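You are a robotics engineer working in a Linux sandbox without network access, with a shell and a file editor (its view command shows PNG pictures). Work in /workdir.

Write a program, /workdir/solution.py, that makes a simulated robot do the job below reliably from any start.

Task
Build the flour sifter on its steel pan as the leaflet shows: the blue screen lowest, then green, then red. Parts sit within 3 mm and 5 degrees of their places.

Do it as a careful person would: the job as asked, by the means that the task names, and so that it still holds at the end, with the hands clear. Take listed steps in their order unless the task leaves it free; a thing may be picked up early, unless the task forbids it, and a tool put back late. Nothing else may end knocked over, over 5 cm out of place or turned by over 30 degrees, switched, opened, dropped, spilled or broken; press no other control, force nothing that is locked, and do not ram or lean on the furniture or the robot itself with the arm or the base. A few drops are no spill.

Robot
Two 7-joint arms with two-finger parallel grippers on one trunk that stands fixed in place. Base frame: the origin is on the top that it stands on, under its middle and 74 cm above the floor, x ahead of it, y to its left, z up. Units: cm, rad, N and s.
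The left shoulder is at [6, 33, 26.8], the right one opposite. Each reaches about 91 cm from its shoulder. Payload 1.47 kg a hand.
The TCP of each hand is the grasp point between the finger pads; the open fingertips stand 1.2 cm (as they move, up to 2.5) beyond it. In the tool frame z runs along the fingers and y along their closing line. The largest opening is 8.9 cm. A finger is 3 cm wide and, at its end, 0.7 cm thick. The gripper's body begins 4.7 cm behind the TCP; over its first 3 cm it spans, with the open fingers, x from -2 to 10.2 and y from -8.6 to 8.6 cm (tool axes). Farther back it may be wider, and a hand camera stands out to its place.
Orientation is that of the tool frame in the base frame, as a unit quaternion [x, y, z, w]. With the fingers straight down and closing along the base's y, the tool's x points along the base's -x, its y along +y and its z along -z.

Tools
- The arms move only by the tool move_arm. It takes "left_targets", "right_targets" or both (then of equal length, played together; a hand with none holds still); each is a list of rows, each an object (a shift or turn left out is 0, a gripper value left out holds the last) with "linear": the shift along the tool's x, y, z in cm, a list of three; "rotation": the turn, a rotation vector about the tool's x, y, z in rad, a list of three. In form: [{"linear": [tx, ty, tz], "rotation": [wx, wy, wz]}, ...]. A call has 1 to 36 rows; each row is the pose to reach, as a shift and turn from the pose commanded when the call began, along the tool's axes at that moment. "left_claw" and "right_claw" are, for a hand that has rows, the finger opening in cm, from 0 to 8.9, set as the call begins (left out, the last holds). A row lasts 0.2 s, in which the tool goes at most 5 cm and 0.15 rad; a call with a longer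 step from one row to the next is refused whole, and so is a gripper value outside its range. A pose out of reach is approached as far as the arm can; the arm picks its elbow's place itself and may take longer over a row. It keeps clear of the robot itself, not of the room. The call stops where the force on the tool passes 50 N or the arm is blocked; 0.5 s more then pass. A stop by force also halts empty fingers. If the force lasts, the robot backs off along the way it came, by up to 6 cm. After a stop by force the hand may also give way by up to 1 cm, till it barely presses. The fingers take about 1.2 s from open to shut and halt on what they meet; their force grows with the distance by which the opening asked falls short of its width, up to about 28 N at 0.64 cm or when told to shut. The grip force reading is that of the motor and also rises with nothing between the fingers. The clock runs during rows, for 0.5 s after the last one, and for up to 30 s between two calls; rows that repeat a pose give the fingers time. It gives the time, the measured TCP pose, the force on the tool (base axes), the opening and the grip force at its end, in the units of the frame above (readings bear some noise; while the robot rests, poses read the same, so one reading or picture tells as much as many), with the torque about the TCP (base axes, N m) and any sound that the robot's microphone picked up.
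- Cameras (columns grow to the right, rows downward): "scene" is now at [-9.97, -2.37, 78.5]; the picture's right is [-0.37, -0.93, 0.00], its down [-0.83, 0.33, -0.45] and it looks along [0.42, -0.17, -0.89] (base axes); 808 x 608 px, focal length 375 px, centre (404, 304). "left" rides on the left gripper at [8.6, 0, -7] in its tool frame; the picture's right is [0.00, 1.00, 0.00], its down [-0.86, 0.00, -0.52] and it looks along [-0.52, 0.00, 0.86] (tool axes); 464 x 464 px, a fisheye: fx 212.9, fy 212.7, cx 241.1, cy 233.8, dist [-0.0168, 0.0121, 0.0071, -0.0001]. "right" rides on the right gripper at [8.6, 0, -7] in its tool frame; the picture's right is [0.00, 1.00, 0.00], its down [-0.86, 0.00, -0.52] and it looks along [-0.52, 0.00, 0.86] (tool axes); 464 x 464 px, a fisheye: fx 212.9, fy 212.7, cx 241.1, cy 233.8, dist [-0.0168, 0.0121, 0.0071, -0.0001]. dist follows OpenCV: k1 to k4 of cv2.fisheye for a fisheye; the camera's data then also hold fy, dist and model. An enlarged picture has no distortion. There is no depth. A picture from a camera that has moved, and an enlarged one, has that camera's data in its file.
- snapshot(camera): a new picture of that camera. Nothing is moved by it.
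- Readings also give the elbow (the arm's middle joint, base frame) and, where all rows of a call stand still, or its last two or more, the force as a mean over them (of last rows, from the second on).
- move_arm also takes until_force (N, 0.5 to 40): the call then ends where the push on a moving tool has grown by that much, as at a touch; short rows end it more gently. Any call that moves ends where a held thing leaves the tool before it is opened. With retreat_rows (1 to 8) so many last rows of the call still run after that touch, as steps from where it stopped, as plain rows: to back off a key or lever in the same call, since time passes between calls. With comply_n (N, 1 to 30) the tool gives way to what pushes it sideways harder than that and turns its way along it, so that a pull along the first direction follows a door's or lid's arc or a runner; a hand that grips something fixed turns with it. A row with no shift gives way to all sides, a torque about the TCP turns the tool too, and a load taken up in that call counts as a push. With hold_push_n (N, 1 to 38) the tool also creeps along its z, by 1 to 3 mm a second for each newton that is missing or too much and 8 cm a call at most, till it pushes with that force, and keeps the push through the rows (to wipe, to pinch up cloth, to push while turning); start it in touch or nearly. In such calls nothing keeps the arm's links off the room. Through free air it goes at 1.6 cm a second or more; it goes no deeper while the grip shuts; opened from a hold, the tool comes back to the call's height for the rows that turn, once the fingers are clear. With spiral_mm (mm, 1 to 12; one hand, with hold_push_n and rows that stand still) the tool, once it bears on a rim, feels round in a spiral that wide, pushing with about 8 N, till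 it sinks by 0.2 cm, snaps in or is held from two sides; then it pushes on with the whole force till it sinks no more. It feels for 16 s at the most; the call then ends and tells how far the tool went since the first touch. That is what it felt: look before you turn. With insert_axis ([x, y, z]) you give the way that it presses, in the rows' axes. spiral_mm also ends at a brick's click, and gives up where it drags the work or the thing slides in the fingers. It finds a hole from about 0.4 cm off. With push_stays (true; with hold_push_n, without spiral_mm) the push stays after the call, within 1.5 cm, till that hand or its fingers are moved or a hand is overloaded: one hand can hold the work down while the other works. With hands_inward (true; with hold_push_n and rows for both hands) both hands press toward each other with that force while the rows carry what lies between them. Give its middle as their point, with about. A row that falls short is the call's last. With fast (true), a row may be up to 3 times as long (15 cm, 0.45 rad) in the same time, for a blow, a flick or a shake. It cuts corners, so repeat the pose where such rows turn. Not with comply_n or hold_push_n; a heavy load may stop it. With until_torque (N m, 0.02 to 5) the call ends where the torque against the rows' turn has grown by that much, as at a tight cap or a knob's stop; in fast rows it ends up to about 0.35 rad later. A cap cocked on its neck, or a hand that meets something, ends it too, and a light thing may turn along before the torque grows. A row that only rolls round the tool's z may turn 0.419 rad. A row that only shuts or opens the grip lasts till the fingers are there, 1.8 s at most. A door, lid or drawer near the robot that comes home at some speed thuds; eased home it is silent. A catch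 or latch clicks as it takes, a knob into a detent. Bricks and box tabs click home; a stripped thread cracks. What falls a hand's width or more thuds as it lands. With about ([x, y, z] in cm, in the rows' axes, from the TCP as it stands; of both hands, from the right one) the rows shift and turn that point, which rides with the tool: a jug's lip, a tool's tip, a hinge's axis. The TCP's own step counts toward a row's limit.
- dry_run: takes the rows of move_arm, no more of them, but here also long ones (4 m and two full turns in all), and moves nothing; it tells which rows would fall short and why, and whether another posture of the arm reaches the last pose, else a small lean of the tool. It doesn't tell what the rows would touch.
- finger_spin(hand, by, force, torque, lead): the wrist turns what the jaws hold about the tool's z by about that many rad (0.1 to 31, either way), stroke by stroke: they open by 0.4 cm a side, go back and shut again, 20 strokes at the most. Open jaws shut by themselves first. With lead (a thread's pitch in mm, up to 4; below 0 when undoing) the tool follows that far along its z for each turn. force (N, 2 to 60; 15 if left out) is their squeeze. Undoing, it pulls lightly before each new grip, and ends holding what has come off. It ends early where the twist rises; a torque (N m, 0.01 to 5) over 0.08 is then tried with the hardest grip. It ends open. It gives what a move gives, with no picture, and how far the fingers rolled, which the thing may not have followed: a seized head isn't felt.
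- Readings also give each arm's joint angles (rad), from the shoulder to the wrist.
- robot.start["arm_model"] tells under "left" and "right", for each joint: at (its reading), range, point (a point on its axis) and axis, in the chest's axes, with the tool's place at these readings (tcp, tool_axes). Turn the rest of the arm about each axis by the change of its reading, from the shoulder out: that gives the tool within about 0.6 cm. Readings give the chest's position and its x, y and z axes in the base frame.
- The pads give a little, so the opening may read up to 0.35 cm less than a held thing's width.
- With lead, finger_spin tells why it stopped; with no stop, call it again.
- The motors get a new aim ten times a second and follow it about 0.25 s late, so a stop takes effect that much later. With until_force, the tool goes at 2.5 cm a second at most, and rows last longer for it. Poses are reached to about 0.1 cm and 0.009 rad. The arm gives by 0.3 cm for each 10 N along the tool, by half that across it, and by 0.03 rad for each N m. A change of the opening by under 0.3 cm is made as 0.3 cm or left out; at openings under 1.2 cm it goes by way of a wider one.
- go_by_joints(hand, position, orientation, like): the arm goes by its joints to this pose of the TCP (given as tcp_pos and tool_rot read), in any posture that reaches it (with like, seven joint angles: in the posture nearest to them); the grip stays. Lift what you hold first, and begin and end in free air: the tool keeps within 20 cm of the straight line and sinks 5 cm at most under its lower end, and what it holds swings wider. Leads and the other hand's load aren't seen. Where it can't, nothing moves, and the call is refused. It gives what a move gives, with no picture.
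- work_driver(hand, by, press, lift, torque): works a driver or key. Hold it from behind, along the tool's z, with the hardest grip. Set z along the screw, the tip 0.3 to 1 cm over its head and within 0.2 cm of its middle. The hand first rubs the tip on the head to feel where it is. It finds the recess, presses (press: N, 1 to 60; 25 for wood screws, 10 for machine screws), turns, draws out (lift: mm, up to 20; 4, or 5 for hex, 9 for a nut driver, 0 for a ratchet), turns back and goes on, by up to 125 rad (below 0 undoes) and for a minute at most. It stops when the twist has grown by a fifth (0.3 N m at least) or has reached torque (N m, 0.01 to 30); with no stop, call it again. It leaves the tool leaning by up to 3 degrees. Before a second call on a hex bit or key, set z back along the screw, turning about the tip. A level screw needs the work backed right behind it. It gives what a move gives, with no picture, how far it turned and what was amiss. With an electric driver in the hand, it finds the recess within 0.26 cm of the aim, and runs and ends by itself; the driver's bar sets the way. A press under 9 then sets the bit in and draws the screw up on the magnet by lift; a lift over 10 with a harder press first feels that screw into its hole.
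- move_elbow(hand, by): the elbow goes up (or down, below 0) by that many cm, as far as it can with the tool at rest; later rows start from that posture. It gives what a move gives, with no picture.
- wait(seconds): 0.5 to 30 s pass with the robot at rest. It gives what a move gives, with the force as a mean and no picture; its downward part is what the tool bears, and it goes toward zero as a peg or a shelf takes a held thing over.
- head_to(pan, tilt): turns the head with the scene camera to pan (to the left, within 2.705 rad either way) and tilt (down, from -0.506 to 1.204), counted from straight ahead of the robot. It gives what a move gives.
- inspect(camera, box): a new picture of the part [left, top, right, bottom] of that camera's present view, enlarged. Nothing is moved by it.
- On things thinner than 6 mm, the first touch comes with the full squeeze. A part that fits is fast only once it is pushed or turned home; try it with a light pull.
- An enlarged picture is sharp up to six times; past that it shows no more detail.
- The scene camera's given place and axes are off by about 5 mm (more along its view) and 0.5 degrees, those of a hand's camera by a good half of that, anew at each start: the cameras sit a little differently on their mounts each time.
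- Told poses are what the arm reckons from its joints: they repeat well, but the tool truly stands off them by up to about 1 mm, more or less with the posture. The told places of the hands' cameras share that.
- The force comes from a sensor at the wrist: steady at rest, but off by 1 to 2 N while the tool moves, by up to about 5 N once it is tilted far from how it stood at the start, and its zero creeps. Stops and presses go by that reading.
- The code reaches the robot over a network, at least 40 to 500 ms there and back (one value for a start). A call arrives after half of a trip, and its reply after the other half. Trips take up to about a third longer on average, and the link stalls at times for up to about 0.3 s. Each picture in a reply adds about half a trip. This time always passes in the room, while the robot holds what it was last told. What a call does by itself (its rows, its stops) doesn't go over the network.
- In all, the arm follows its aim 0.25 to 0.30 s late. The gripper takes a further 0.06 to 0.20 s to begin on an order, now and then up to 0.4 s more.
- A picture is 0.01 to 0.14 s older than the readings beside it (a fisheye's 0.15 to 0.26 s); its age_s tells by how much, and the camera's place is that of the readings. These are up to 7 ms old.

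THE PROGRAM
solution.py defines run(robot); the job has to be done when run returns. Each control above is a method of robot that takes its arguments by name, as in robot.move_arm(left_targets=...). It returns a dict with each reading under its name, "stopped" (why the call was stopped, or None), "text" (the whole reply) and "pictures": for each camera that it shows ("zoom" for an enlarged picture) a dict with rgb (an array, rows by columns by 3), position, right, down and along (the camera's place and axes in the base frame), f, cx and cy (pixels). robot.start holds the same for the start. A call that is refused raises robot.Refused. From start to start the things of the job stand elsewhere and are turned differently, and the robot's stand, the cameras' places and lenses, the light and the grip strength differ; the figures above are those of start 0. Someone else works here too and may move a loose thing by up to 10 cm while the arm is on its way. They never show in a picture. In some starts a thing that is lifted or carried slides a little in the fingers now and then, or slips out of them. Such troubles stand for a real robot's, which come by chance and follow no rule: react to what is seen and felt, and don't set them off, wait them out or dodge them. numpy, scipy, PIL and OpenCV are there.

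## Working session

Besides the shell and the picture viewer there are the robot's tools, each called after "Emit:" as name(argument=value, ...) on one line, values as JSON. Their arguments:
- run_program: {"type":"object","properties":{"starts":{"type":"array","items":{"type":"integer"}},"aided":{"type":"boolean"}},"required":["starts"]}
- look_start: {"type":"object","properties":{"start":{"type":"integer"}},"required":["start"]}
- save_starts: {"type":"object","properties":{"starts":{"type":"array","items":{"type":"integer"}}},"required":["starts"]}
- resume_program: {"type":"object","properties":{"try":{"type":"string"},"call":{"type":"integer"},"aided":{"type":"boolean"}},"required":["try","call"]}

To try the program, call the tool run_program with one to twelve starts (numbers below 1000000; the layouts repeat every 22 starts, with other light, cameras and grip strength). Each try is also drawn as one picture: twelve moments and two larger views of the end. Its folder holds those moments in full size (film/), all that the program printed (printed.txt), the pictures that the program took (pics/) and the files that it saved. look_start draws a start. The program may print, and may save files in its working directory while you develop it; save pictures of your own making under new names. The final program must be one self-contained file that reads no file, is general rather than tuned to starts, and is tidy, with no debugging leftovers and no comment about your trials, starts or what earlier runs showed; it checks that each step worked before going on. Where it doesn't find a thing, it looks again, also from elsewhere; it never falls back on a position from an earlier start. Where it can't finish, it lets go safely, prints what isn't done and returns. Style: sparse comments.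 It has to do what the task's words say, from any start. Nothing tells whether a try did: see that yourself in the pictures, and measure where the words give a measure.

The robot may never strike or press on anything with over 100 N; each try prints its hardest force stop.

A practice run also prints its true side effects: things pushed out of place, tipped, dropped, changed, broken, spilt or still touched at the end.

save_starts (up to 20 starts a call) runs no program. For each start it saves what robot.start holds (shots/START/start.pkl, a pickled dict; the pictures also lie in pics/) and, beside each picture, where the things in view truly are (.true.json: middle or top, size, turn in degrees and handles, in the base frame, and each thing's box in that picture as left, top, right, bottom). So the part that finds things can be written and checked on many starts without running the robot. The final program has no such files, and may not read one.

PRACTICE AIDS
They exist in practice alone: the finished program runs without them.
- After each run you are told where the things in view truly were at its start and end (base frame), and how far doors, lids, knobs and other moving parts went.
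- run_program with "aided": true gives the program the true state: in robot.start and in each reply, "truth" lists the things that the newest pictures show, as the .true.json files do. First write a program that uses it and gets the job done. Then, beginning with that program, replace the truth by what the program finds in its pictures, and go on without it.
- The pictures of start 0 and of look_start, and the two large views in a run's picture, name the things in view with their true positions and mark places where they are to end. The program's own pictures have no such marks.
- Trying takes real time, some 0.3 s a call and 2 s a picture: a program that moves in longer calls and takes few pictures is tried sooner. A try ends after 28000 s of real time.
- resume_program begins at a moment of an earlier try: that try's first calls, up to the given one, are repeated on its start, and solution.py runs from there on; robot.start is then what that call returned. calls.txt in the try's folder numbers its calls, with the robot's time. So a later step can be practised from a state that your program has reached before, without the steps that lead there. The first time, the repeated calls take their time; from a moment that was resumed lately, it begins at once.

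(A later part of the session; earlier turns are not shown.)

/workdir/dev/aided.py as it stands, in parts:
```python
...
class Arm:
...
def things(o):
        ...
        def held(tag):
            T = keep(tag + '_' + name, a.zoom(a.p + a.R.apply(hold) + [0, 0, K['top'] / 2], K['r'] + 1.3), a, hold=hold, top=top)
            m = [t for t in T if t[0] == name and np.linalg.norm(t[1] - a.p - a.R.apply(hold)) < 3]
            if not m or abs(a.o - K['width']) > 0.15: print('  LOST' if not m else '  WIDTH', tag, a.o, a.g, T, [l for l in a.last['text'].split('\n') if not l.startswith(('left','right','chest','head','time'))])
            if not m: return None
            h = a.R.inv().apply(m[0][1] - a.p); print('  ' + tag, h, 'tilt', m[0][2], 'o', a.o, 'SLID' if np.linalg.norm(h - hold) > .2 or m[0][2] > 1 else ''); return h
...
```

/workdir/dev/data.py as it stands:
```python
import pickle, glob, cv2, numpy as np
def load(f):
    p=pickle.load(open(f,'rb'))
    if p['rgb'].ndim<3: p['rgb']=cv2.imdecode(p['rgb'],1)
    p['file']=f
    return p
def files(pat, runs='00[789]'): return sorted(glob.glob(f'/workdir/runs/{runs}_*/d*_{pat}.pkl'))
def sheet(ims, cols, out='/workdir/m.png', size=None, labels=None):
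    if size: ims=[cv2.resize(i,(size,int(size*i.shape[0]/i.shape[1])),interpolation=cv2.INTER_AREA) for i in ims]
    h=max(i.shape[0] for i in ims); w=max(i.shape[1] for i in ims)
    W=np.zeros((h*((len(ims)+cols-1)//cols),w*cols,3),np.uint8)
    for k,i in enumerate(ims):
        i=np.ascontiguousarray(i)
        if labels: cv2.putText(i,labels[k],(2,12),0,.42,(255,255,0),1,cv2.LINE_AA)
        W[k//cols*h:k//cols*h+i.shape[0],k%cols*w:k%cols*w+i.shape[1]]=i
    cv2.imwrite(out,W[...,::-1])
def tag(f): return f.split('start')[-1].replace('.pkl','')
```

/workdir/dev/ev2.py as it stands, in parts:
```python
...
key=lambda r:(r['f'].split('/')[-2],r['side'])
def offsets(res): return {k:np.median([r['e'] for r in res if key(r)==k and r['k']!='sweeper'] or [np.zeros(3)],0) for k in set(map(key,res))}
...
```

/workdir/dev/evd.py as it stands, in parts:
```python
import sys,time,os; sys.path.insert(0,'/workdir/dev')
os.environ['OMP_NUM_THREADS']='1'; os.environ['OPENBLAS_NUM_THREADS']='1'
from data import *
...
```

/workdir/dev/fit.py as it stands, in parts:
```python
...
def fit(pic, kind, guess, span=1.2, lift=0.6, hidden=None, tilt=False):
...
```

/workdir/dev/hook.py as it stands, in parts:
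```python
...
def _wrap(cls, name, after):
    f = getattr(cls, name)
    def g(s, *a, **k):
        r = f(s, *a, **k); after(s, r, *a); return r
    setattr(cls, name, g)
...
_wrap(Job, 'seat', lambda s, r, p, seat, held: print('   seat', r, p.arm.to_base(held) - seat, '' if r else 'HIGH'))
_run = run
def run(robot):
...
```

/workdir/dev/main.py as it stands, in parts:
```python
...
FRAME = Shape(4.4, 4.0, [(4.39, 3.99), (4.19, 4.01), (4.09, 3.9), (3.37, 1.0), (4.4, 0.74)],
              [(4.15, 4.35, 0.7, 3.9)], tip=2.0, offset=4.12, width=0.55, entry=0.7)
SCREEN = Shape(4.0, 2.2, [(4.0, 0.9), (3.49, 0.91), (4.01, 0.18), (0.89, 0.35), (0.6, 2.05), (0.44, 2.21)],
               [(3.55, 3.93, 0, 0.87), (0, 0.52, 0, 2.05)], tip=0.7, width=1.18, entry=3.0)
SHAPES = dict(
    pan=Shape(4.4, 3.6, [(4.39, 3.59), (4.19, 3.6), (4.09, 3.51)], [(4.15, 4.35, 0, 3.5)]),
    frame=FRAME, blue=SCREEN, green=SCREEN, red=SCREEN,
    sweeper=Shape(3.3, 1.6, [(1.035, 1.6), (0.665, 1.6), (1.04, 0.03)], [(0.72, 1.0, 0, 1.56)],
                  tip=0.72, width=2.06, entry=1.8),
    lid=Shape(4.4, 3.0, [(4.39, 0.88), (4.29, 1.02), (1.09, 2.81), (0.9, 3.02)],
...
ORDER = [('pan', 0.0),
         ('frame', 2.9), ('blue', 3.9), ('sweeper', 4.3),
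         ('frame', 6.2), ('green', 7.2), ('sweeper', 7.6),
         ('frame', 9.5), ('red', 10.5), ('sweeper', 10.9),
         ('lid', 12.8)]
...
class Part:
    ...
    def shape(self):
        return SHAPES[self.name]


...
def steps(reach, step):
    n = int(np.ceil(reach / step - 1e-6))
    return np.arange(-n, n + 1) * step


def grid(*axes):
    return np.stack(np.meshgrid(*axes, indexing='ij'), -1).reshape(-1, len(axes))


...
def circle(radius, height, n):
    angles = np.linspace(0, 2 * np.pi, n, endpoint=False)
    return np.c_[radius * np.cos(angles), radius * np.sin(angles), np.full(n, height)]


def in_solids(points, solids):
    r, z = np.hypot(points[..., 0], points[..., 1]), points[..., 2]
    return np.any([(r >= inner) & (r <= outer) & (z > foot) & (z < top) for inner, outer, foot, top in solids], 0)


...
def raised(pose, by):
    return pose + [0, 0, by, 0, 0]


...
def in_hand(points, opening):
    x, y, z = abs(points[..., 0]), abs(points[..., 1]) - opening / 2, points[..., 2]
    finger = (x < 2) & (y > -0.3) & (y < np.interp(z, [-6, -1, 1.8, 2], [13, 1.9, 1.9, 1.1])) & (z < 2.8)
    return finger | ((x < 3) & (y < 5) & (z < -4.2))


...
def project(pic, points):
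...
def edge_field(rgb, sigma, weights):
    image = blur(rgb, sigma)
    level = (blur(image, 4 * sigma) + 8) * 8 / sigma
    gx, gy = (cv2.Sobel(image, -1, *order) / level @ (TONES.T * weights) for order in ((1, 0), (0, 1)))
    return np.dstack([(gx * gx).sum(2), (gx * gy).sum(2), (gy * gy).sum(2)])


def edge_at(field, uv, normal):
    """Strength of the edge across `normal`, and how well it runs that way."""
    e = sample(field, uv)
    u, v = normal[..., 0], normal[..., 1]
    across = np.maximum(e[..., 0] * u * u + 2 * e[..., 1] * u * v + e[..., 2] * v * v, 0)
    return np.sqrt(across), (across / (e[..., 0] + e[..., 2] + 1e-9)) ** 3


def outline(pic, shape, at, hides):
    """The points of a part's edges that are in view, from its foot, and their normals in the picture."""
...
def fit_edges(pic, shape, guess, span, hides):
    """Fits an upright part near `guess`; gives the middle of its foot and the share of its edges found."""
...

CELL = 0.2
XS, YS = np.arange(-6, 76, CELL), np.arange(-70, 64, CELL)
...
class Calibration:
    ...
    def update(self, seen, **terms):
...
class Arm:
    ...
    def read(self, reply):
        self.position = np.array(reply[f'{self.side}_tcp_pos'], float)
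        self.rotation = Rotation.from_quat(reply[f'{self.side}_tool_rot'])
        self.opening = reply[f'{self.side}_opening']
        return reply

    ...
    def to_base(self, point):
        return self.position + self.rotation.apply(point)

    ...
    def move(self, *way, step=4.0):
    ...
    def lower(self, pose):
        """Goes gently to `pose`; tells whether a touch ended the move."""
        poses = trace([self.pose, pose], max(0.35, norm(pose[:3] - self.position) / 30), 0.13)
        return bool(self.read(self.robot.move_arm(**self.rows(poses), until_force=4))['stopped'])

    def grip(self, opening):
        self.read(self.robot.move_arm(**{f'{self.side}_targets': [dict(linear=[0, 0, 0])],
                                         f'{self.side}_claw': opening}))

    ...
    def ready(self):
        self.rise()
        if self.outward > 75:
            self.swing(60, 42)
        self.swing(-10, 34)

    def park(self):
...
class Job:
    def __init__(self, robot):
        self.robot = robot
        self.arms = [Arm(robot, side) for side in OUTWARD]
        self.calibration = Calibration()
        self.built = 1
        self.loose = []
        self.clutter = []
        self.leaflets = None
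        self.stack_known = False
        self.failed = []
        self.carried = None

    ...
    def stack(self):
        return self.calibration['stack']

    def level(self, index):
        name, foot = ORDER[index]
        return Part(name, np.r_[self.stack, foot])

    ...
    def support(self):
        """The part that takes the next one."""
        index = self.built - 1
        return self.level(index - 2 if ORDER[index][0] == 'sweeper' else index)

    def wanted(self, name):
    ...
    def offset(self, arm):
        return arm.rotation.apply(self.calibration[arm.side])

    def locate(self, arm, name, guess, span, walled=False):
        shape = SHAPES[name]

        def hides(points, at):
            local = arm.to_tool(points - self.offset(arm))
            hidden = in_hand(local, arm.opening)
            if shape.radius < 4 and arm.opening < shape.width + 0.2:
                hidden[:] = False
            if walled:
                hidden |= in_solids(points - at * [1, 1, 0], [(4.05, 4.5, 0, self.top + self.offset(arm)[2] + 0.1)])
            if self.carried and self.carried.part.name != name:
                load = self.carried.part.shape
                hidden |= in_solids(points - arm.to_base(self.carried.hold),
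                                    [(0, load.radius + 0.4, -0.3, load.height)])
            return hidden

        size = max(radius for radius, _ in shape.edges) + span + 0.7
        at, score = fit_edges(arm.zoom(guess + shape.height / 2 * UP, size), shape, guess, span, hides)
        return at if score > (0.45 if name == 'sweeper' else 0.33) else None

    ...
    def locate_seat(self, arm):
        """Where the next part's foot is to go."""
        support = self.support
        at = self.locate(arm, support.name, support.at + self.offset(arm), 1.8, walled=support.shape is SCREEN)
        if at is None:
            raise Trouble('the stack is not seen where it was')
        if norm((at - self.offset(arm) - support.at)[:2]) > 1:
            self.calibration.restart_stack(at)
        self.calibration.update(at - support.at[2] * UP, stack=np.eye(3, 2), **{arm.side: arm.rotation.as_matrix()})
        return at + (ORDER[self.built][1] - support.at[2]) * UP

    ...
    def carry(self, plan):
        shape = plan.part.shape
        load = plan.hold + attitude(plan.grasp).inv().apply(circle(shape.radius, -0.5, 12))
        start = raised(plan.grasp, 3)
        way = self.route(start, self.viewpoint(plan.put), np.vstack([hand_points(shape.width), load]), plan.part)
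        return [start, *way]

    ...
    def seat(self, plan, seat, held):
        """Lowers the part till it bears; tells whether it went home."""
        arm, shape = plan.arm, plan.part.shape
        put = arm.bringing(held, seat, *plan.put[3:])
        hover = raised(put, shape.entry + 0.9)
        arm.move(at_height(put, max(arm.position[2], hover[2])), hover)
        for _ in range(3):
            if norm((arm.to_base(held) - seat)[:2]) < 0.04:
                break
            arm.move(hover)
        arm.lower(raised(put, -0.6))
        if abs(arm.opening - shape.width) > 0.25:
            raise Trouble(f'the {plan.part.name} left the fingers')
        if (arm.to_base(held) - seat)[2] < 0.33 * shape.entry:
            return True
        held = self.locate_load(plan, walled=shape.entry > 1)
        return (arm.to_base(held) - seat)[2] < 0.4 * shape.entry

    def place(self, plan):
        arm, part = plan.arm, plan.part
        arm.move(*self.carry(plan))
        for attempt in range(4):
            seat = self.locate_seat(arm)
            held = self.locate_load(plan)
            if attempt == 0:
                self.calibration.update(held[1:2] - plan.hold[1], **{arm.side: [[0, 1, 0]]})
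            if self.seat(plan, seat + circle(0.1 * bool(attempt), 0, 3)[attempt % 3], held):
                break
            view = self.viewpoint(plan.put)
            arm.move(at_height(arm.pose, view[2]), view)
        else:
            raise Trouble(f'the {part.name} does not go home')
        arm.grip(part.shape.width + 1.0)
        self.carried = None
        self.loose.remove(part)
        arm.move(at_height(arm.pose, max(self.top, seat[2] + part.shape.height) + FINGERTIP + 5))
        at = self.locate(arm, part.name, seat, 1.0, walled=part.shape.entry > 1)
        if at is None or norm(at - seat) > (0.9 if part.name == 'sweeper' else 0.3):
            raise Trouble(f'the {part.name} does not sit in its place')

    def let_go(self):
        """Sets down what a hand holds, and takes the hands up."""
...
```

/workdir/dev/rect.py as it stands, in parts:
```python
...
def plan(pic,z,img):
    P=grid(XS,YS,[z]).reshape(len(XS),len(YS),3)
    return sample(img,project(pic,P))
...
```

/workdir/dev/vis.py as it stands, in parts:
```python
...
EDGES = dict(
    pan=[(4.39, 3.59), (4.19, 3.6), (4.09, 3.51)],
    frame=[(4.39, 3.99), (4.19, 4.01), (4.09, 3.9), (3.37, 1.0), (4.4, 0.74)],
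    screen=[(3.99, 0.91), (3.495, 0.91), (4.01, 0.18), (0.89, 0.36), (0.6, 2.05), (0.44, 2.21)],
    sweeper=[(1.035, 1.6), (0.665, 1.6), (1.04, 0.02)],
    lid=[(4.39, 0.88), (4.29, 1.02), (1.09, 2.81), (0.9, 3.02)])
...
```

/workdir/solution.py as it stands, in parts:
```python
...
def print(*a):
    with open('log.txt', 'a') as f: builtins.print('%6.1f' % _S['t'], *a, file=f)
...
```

View /workdir/runs/010_start0/film.png

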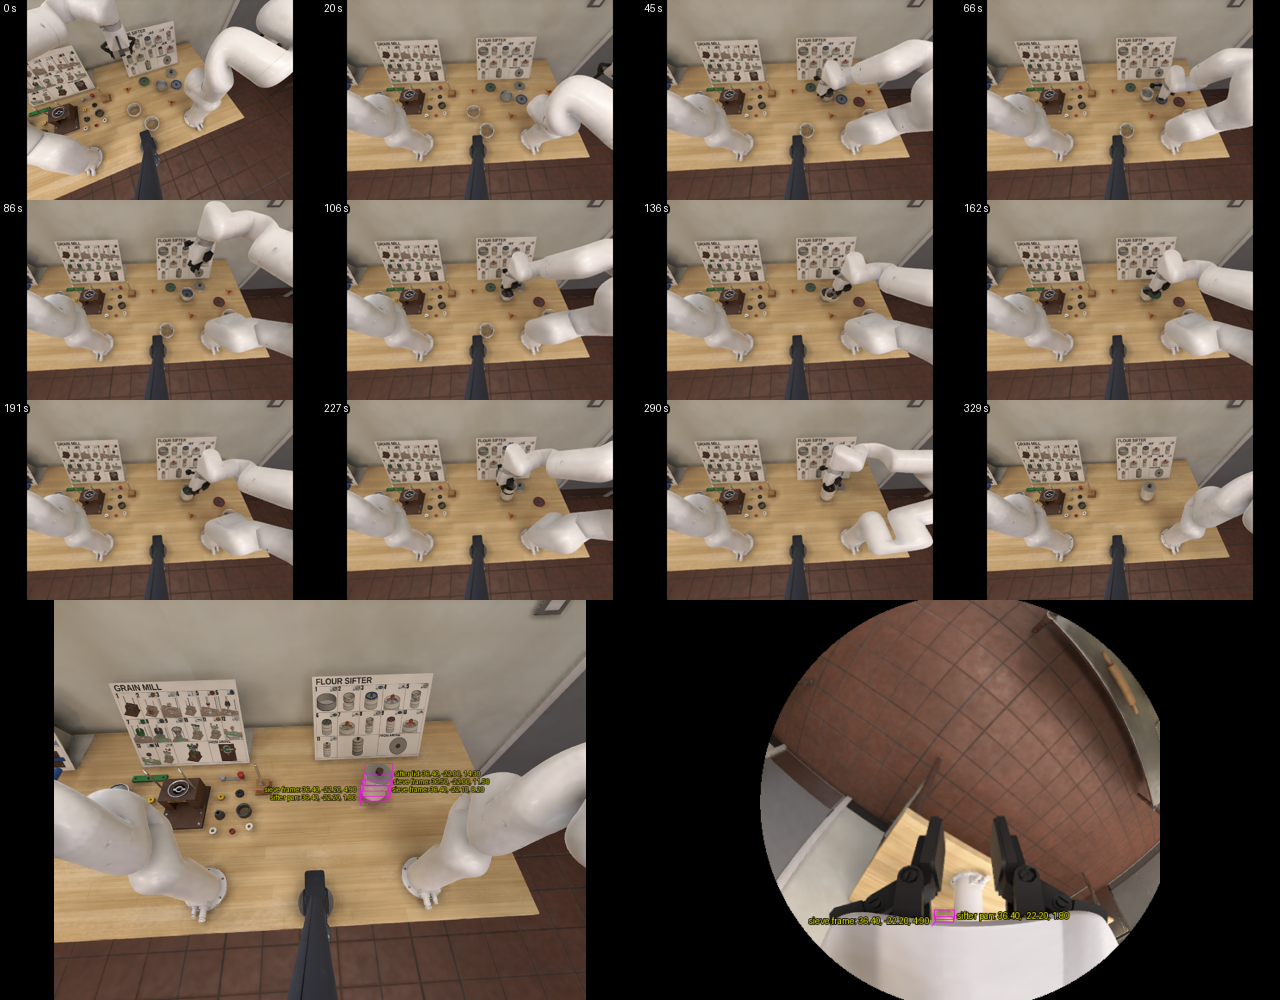

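```bash
cd /workdir/dev; cat main.py > ../solution.py; cat >> ../solution.py <<'E'

def run(robot):
    np.set_printoptions(precision=3, suppress=True, linewidth=200)
    job = Job(robot); l, a = job.arms; l.park(); a.ready()
    q = np.array([30, -30, 16, .4, 0.]); a.move(q)
    def raw(rows, **k): a.read(robot.move_arm(right_targets=rows, **k))
    out = []
    for i in range(5):
        raw([dict(linear=[0, 0, 0])] * 3); out.append(a.pose - q)
    print('still', np.array(out)); out = []; p0, R0 = a.position, a.rotation
    for i in range(10):
        raw([dict(linear=[0.03, 0, 0])] * 3); out.append(R0.inv().apply(a.position - p0))
    print('x .03', np.array(out).T); out = []; p0 = a.position
    for i in range(8):
        raw([dict(linear=[0, 0.07, 0])] * 3); out.append(R0.inv().apply(a.position - p0))
    print('y .07', np.array(out).T); out = []; p0 = a.position
    for i in range(8):
        raw([dict(linear=[0, 0, 0.3 * (k + 1) * (-1) ** i]) for k in range(5)]); out.append(R0.inv().apply(a.position - p0))
    print('z', np.array(out).T); out = []
    for i in range(8):
        a.move(q); out.append(a.pose - q)
    print('settle', np.array(out).T); out = []
    for i in range(6):
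        a.lower(raised(q, -1.5 * (1 - i % 2))); out.append(a.pose - q)
    print('lower', np.array(out).T)
E
```

```text
(no output)
```

Emit:
run_program(starts=[0], aided=true)

```text
start 0: the program ran to its end; ended at 86 s after 51 calls; force stops 0; side effects: none; picture: runs/011_start0/film.png
truly, at the start (base frame, cm): sifter pan middle [36.4, -22.3, 1.8], turned -92.0 degrees; sieve frame middle [11.9, -6.0, 2.0], turned -95.0 degrees; fine screen middle [34.2, -33.4, 1.1], turned -4.0 degrees; sweeper middle [43.8, 2.6, 0.8], turned 51.0 degrees; sieve frame middle [19.4, -48.2, 2.0], turned 2.0 degrees; medium screen middle [46.1, -11.7, 1.1], turned -91.0 degrees; sweeper middle [38.8, -55.5, 0.8], turned 158.0 degrees; sieve frame middle [24.8, 1.8, 2.0], turned 161.0 degrees; coarse screen middle [31.4, -45.6, 1.1], turned -91.0 degrees; sweeper middle [22.2, -23.4, 0.8], turned 32.0 degrees; sifter lid middle [46.0, -34.3, 1.5], turned -66.0 degrees; spindle middle [41.5, 17.8, 8.1], turned -90.0 degrees; flour sifter leaflet middle [63.4, -23.0, 13.3], turned -90.0 degrees; spindle holder middle [41.5, 17.8, 1.5], turned -90.0 degrees; ring burr middle [31.8, 24.0, 1.2], turned -90.0 degrees; setting ring middle [39.5, 26.5, 0.5], turned -90.0 degrees
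truly, at the end (base frame, cm): sifter pan middle [36.4, -22.3, 1.8], turned -92.0 degrees; sieve frame middle [11.9, -6.0, 2.0], turned -95.0 degrees; fine screen middle [34.2, -33.4, 1.1], turned -4.0 degrees; sweeper middle [43.8, 2.6, 0.8], turned 51.0 degrees; sieve frame middle [19.4, -48.2, 2.0], turned 2.0 degrees; medium screen middle [46.1, -11.7, 1.1], turned -91.0 degrees; sweeper middle [38.8, -55.5, 0.8], turned 158.0 degrees; sieve frame middle [24.8, 1.8, 2.0], turned 161.0 degrees; coarse screen middle [31.4, -45.6, 1.1], turned -91.0 degrees; sweeper middle [22.2, -23.4, 0.8], turned 32.0 degrees; sifter lid middle [46.0, -34.3, 1.5], turned -66.0 degrees; flour sifter leaflet middle [63.4, -23.0, 13.3], turned -90.0 degrees
still [[ 0.07  -0.03  -0.01  -0.001 -0.001]
 [ 0.07  -0.03  -0.01  -0.001 -0.001]
 [ 0.07  -0.03  -0.02  -0.001 -0.001]
 [ 0.07  -0.03  -0.01  -0.001 -0.001]
 [ 0.07  -0.03  -0.01  -0.001 -0.001]]
x .03 [[0.    0.099 0.099 0.099 0.158 0.158 0.233 0.233 0.233 0.292]
 [0.    0.074 0.074 0.074 0.012 0.012 0.066 0.065 0.065 0.003]
 [0.    0.03  0.03  0.03  0.02  0.02  0.    0.01  0.01  0.04 ]]
y .07 [[ 0.013  0.003  0.004  0.004 -0.004 -0.004 -0.004 -0.004]
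 [ 0.125  0.121  0.273  0.273  0.422  0.422  0.552  0.552]
 [-0.01   0.    -0.019 -0.019  0.002  0.002  0.002  0.002]]
z [[ 0.067  0.024  0.051  0.007  0.03   0.011  0.032 -0.001]
 [ 0.044  0.021  0.004  0.036  0.028  0.026  0.051  0.054]
 [ 1.45  -0.05   1.49  -0.07   1.49  -0.05   1.44  -0.1  ]]
settle [[-0.02   0.04  -0.02  -0.04   0.07   0.01   0.     0.01 ]
 [ 0.01  -0.07   0.08  -0.03   0.05  -0.02  -0.02  -0.03 ]
 [-0.09   0.01  -0.02  -0.03   0.09  -0.03  -0.03   0.06 ]
 [-0.001  0.007 -0.001 -0.001 -0.001 -0.001 -0.001 -0.001]
 [-0.001  0.005 -0.002 -0.002  0.005 -0.002 -0.002  0.005]]
lower [[-0.05   0.03  -0.02  -0.01   0.01   0.01 ]
 [ 0.05   0.    -0.04   0.03   0.01   0.02 ]
 [-1.54   0.05  -1.56   0.04  -1.52   0.05 ]
 [ 0.001  0.001  0.001  0.001  0.001  0.001]
 [ 0.     0.002 -0.005  0.    -0.002  0.   ]]
```

```bash
cd /workdir/dev; cat > sh.py <<'E'
import sys; sys.path.insert(0,'/workdir/dev')
from data import *
import main as M
def draw(f,size=600):
    p=load(f); im=p['rgb']; s=size/im.shape[1]; im=cv2.resize(im,None,fx=s,fy=s,interpolation=cv2.INTER_CUBIC)
    if 'at' in p:
        sh=M.SHAPES[f[:-4].split('_')[-1]]
        for r,z in sh.edges:
            for u,v in (M.project(p,p['at']+M.circle(r,z,48))+.5)*s-.5: cv2.circle(im,(int(u*16),int(v*16)),14,(0,255,0),-1,cv2.LINE_AA,4)
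    return im,tag(f)+(' %.2f'%p['score'] if 'score' in p else '')
if __name__=='__main__':
    fs=[]
    for a in sys.argv[1:]:
        run,ns=a.split(':')
        for n in ns.split(','): fs+=glob.glob(f'/workdir/runs/{run}/d{int(n):03d}_*.pkl')
    L=[draw(f,600 if len(fs)<=6 else 440) for f in fs]
    sheet([l[0] for l in L],min(len(L),3 if len(fs)<=6 else 4),labels=[l[1] for l in L])
E
python sh.py 010_start0:5,16,17,28,29,30
```

```text
(no output)
```

View /workdir/m.png

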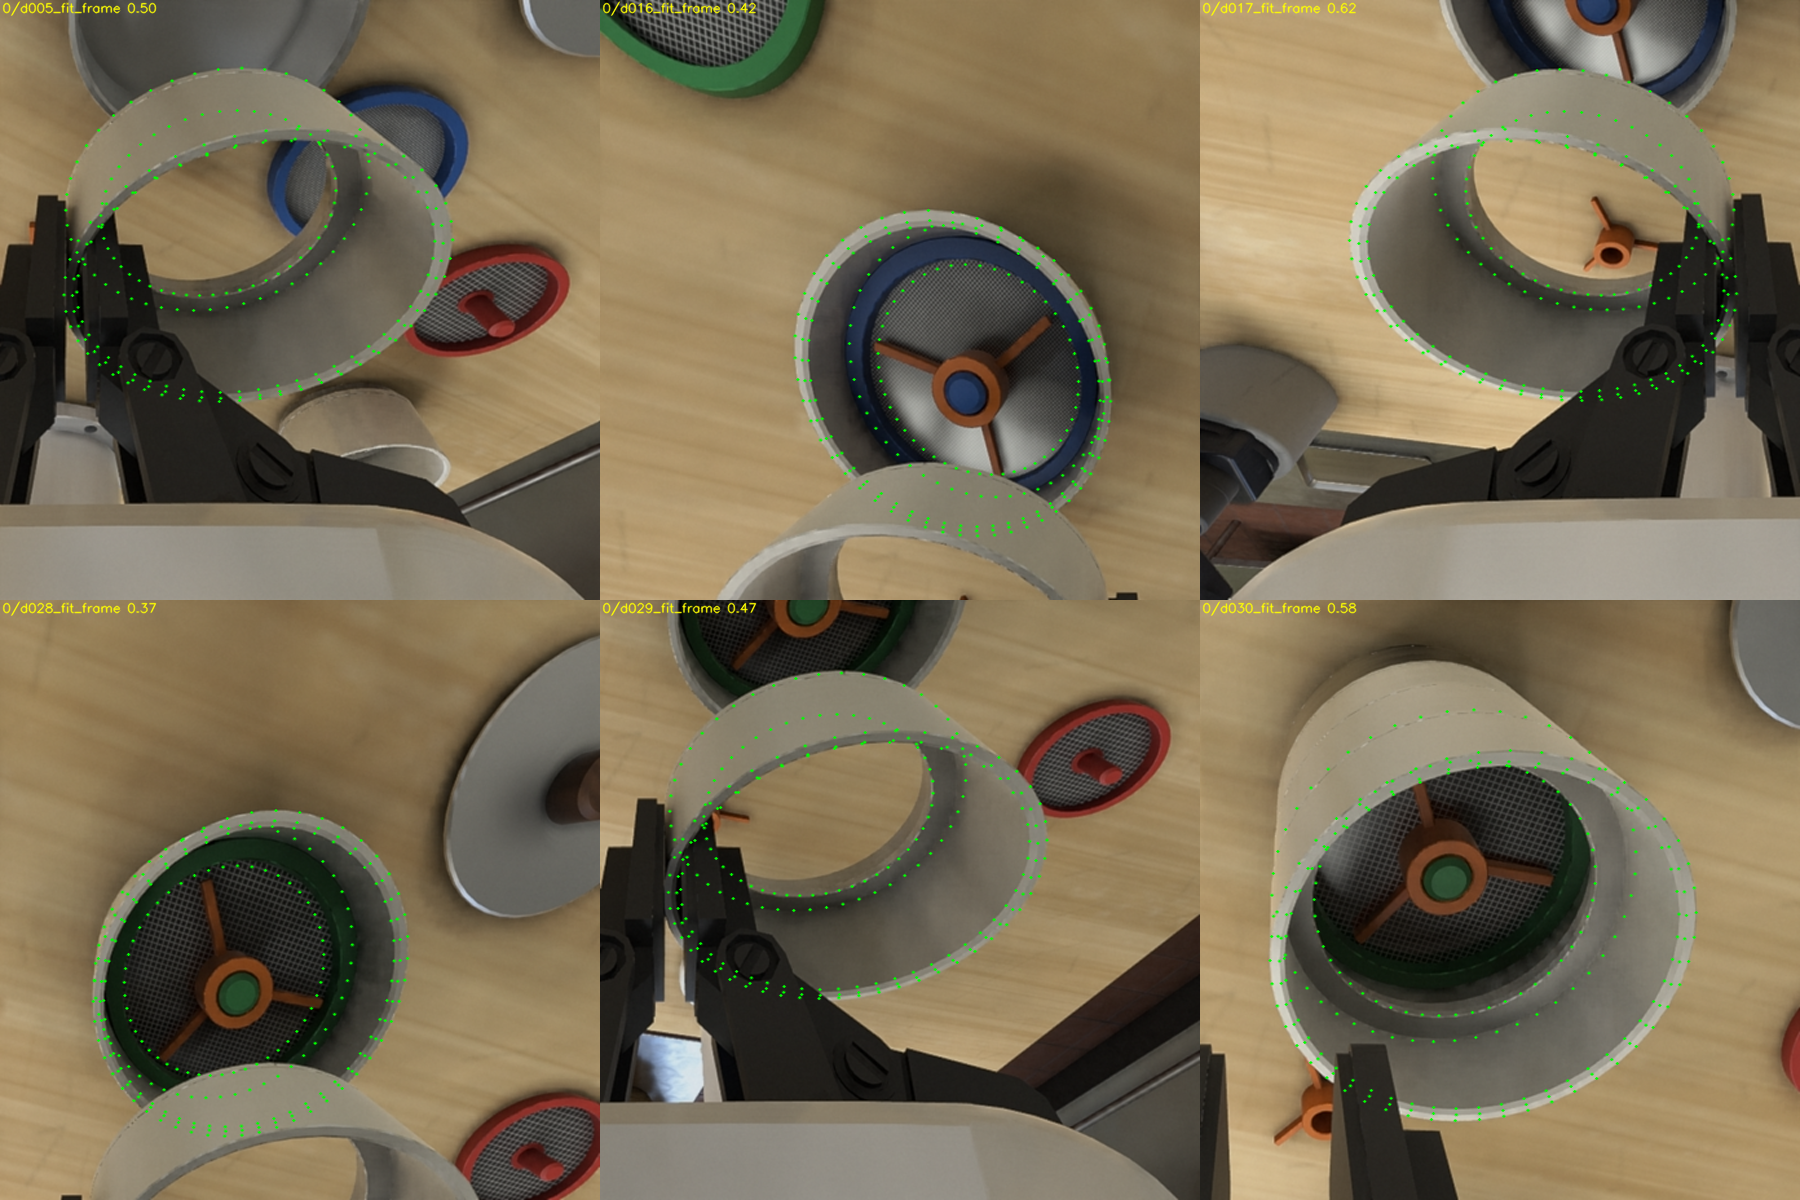

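```bash
cd /workdir/dev; cat > ev3.py <<'E'
import sys,time,os; sys.path.insert(0,'/workdir/dev')
os.environ['OMP_NUM_THREADS']='1'; os.environ['OPENBLAS_NUM_THREADS']='1'
from data import *
from aided import things
import main as M
from main import *
cv2.setNumThreads(1)
np.set_printoptions(precision=3,suppress=True,linewidth=200)
def refine(pic,shape,at,hides,sat=.015,tilt=0,grey=1,sig=.025,bl=.016,pw=2):
    sight = at - pic['position']; scale = pic['f'] / norm(sight)
    basis = np.array([[1, 0, 0], [0, 1, 0], sight / sight[2]])
    field = edge_field(pic['rgb'], max(0.8, bl * scale), np.float32([grey,1.3,1.3]))
    line = steps(0.45, 0.01)
    points, normal = outline(pic, shape, at, hides)
    uv = project(pic, at + points)
    moves=list(np.eye(3))+[np.cross(a,points)/4 for a in np.eye(3)[:2]]
    gain = np.stack([((project(pic, at + points + 0.01 * axis) - uv) * normal).sum(1) / (0.01 * scale) for axis in moves], 1)
    strength, aligned = edge_at(field, uv[:, None] + normal[:, None] * line[:, None] * scale, normal[:, None])
    strength = cv2.GaussianBlur(strength, (0, 1), 1.5)
    crests = (strength > np.roll(strength, 1, 1)) & (strength > np.roll(strength, -1, 1))
    crests = crests * aligned * strength ** pw / (strength ** pw + sat ** pw)
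    nearness = crests @ np.exp(-0.5 * ((line[:, None] - line) / sig) ** 2)
    shifts=grid(steps(0.21, 0.03), steps(0.21, 0.03), steps(0.48, 0.06)) @ basis
    index = np.clip(np.rint((shifts @ gain[:,:3].T - line[0]) * 100).astype(int), 0, len(line) - 1)
    v=nearness[np.arange(len(points)), index].sum(1)
    best=None
    cand=[]
    for i in np.argsort(-v)[:300]:
        if all(np.abs(shifts[i]-c).max()>.07 for c in cand): cand.append(shifts[i])
        if len(cand)>=(6 if tilt else 1): break
    for c in cand:
        shift=np.r_[c,0,0]
        for _ in range(25):
            weight = crests * np.exp(-0.5 * ((line - (gain @ shift)[:, None]) / sig) ** 2)
            shift = np.linalg.solve(gain.T @ (gain * weight.sum(1)[:, None]) + np.diag([.01]*3+[tilt or 1e6]*2), gain.T @ (weight @ line))
        s=weight.sum(1).mean()
        if best is None or s>best[0]: best=(s,shift)
    return at+best[1][:3],best[0],best[1][3:]/4
VAR=dict(base={},sat04=dict(sat=.04),pw1=dict(sat=.05,pw=1),tilt=dict(tilt=1),tiltsat=dict(tilt=1,sat=.04),tiltpw=dict(tilt=1,sat=.05,pw=1),tiltpwg=dict(tilt=1,sat=.05,pw=1,grey=.5),tiltpwb=dict(tilt=1,sat=.05,pw=1,bl=.03))
def one(f):
    p=load(f); R=Rotation.from_quat(p['quat']); near=p['tcp']+R.apply(p['hold'])
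    m=[t for t in things(p) if t[0]=='frame' and norm(t[1]-near)<1.2]
    if not m: return
    hides=lambda Q,c: in_hand((Q-p['tcp'])@R.as_matrix(),p['opening'])
    at,s=fit_edges(p,FRAME,m[0][1],1.,hides); out={}
    for k,v in VAR.items():
        a,s,t=refine(p,FRAME,at,hides,**v); h=R.inv().apply(a-p['tcp']); sg=np.sign(h[1]); tt=R.inv().apply(np.r_[t,0])
        out[k]=np.r_[h[0],h[1]-4.12*sg,R.inv().apply(a-m[0][1]),np.degrees(tt[:2])*[sg,1],s,sg]
    return (f.split('/')[-2],p['side']),out
if __name__=='__main__':
    from multiprocessing import Pool
    res=[r for r in Pool(2).map(one,files('held_frame')+files('lift_frame')) if r]
    for k in VAR:
        D=[];n=0
        for g in {r[0] for r in res}:
            A=np.array([r[1][k] for r in res if r[0]==g]); D+=list(A-A.mean(0)); n+=len(A)-1
        D=np.array(D); A=np.array([r[1][k] for r in res])
        print(k,'rms',np.sqrt((D**2).sum(0)/n)[:7],'max',np.abs(D).max(0)[:2],'mean tilt',A[:,5:7].mean(0),'score',np.percentile(A[:,7],[0,50]),'y*sg',(D[:,1]*D[:,8]).sum()/(D[:,8]**2).sum())
E
python ev3.py
```

```text
base rms [0.059 0.049 0.042 0.052 0.065 0.    0.   ] max [0.166 0.137] mean tilt [0. 0.] score [0.448 0.625] y*sg -0.0013901296999508156
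sat04 rms [0.059 0.049 0.042 0.052 0.065 0.    0.   ] max [0.164 0.139] mean tilt [0. 0.] score [0.312 0.52 ] y*sg -0.001628910815562265
pw1 rms [0.059 0.049 0.042 0.052 0.065 0.    0.   ] max [0.163 0.138] mean tilt [0. 0.] score [0.265 0.417] y*sg -0.0015224792115491673
tilt rms [0.047 0.032 0.04  0.044 0.042 0.279 0.285] max [0.105 0.071] mean tilt [0.009 0.088] score [0.535 0.686] y*sg -0.013732460338709847
tiltsat rms [0.047 0.032 0.04  0.044 0.043 0.275 0.281] max [0.104 0.071] mean tilt [0.02  0.088] score [0.379 0.574] y*sg -0.014827770695637116
tiltpw rms [0.047 0.032 0.04  0.044 0.043 0.268 0.277] max [0.103 0.071] mean tilt [0.022 0.088] score [0.323 0.458] y*sg -0.014919867683755101
tiltpwg rms [0.047 0.032 0.04  0.043 0.042 0.259 0.272] max [0.109 0.071] mean tilt [0.019 0.105] score [0.275 0.402] y*sg -0.012888755439994746
tiltpwb rms [0.047 0.032 0.04  0.044 0.043 0.268 0.277] max [0.103 0.071] mean tilt [0.022 0.088] score [0.323 0.458] y*sg -0.014919712776920297
```

```bash
cd /workdir/dev; python - <<'E'
s=open('main.py').read()
def rep(a,b,n=1):
    global s
    assert s.count(a)>=1,a
    s=s.replace(a,b)
a=s.index("    field = edge_field(pic['rgb'], max(0.8"); b=s.index("CELL = 0.2")
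s=s[:a]+'''    points, normal = outline(pic, shape, at, hides)
    if len(points) < 40:
        return at, 0.0
    uv = project(pic, at + points)
    motions = [*np.eye(3), *(np.cross(axis, points) for axis in np.eye(3)[:2])]
    gain = np.stack([((project(pic, at + points + 0.002 * motion) - uv) * normal).sum(1) / (0.002 * scale)
                     for motion in motions], 1)
    line = steps(0.5, 0.01)
    strength, aligned = edge_at(edge_field(pic['rgb'], max(0.8, 0.016 * scale), weights),
                                uv[:, None] + normal[:, None] * line[:, None] * scale, normal[:, None])
    strength = cv2.GaussianBlur(strength, (0, 1), 1.5)
    crests = (strength > np.roll(strength, 1, 1)) & (strength > np.roll(strength, -1, 1))
    crests = crests * aligned * strength ** 2 / (strength ** 2 + 0.015 ** 2)

    def settle(change):
        for _ in range(20):
            weight = crests * np.exp(-0.5 * ((line - (gain @ change)[:, None]) / 0.025) ** 2)
            stiffness = gain.T @ (gain * weight.sum(1)[:, None]) + np.diag([0.01, 0.01, 0.01, 40, 40])
            change = np.linalg.solve(stiffness, gain.T @ (weight @ line))
        return at + change[:3], weight.sum(1).mean()

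    shifts = grid(steps(0.21, 0.03), steps(0.21, 0.03), steps(0.48, 0.06)) @ basis
    nearness = crests @ np.exp(-0.5 * ((line[:, None] - line) / 0.025) ** 2)
    index = np.clip(np.rint((shifts @ gain[:, :3].T - line[0]) * 100).astype(int), 0, len(line) - 1)
    votes = nearness[np.arange(len(points)), index].sum(1)
    return max((settle(np.r_[shift, 0, 0]) for shift in shifts[np.argsort(-votes)[:36:5]]), key=lambda fit: fit[1])


'''+s[b:]
rep("def locate(self, arm, name, guess, span, walled=False):","def locate(self, arm, name, guess, span, walled=False, behind=None):")
rep('''            if self.carried and self.carried.part.name != name:
                load = self.carried.part.shape
                hidden |= in_solids(points - arm.to_base(self.carried.hold),
                                    [(0, load.radius + 0.4, -0.3, load.height)])
''','''            if behind:
                load = behind.part.shape
                hidden |= in_solids(points - self.offset(arm) - arm.to_base(behind.hold),
                                    [(0, load.radius + 0.3, -0.3, load.height)])
''')
rep("1.8, walled=support.shape is SCREEN)","1.8, support.shape is SCREEN, self.carried)")
rep('''        for _ in range(3):
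            if norm((arm.to_base(held) - seat)[:2]) < 0.04:
                break
            arm.move(hover)
''','')
rep('''                self.calibration.update(held[1:2] - plan.hold[1], **{arm.side: [[0, 1, 0]]})
            if self.seat(plan, seat + circle(0.1 * bool(attempt), 0, 3)[attempt % 3], held):
''','''                centred = slice(0 if part.name == 'frame' else 1, 2)
                self.calibration.update((held - plan.hold)[centred], **{arm.side: np.eye(3)[centred]})
            nudge = circle(0.1, 0, 3)[attempt - 1] if attempt else -drift * 0.05 / max(norm(drift), 0.05)
            if self.seat(plan, seat + nudge, held):
''')
rep('''        arm.move(*self.carry(plan))
''','''        drift = self.drifts[self.support]
        arm.move(*self.carry(plan))
''')
rep('''        arm.grip(part.shape.width + 1.0)
''','''        aimed = arm.to_base(held)
        arm.grip(part.shape.width + 1.0)
''')
rep('''does not sit in its place')
''','''does not sit in its place')
        self.drifts[self.built] = drift + ((at + aimed) / 2 - seat) * [1, 1, 0]
''')
rep('''        """The part that takes the next one."""
        index = self.built - 1
        return self.level(index - 2 if ORDER[index][0] == 'sweeper' else index)
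''','''        """The index of the part that takes the next one."""
        return self.built - (3 if ORDER[self.built - 1][0] == 'sweeper' else 1)
''')
rep("support = self.support\n","support = self.level(self.support)\n")
rep("        self.loose = []\n        self.clutter","        self.drifts = np.zeros((len(ORDER), 3))  # of each built part from the pan's axis\n        self.loose = []\n        self.clutter")
open('main.py','w').write(s)
h=open('hook.py').read()
h=h.replace("_run = run","_wrap(Job, 'place', lambda s, r, p: print('   drift', s.drifts[s.built][:2]))\n_run = run")
open('hook.py','w').write(h)
E
cat > ev4.py <<'E'
import ev2, main as M, numpy as np, time, pickle
from ev2 import *
def measure(p,k,g,span,depth,hides):
    at,s=M.fit_edges(p,M.SHAPES[dict(screen='blue').get(k,k)],g,span,hides); return dict(at=at,score=s)
ev2.measure=measure
from multiprocessing import Pool
fs=[f for f in files('*_*') if 'lift' not in f]
t=time.time(); res=[r for r in Pool(2).map(one,fs) if r]; print(len(res),time.time()-t); med=offsets(res)
for st in ('look','held','stack','after'):
    for k in EDGES:
        L=[r for r in res if r['stage']==st and r['k']==k]
        if not L: continue
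        e=np.array([r['e']-med[key(r)] for r in L]); s=np.array([r['score'] for r in L]); bad=np.abs(e).max(1)>.25
        print(st,k,len(L),'bad',bad.sum(),'mean',e[~bad].mean(0),'std',e[~bad].std(0),'score %.2f min %.2f'%(np.median(s),s[~bad].min()),[(tag(r['f']),float(round(r['score'],2))) for r,b in zip(L,bad) if b][:2])
E
python ev4.py; cat main.py hook.py > ../solution.py
```

```text
845 36.19178748130798
look frame 64 bad 0 mean [ 0.008 -0.005  0.006] std [0.043 0.06  0.035] score 0.74 min 0.66 []
look screen 64 bad 0 mean [0.009 0.004 0.002] std [0.057 0.052 0.038] score 0.71 min 0.63 []
look sweeper 65 bad 0 mean [-0.019  0.006  0.02 ] std [0.075 0.075 0.055] score 0.78 min 0.72 []
look lid 22 bad 0 mean [ 0.012 -0.01  -0.02 ] std [0.062 0.051 0.037] score 0.74 min 0.68 []
held frame 63 bad 0 mean [-0.007 -0.01  -0.019] std [0.042 0.044 0.038] score 0.67 min 0.53 []
held screen 63 bad 0 mean [-0.018  0.008 -0.002] std [0.039 0.044 0.042] score 0.68 min 0.61 []
held sweeper 63 bad 0 mean [-0.054  0.009  0.025] std [0.081 0.075 0.051] score 0.69 min 0.53 []
held lid 21 bad 0 mean [-0.019  0.017 -0.02 ] std [0.02  0.038 0.035] score 0.71 min 0.62 []
stack pan 21 bad 0 mean [-0.006  0.     0.015] std [0.03  0.035 0.021] score 0.82 min 0.62 []
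stack frame 126 bad 0 mean [0.001 0.003 0.007] std [0.044 0.047 0.031] score 0.61 min 0.43 []
stack screen 63 bad 1 mean [0.016 0.002 0.009] std [0.04  0.05  0.029] score 0.51 min 0.43 [('29/d055_stack_sweeper', 0.0)]
after frame 63 bad 0 mean [ 0.003  0.001 -0.006] std [0.05  0.052 0.042] score 0.67 min 0.56 []
after screen 63 bad 0 mean [ 0.01   0.005 -0.007] std [0.046 0.046 0.05 ] score 0.66 min 0.57 []
after sweeper 63 bad 6 mean [ 0.04  -0.004 -0.065] std [0.077 0.085 0.097] score 0.68 min 0.40 [('1/d060_after_sweeper', 0.65), ('17/d056_after_sweeper', 0.7)]
after lid 21 bad 0 mean [ 0.    -0.006 -0.009] std [0.042 0.046 0.039] score 0.70 min 0.65 []
```

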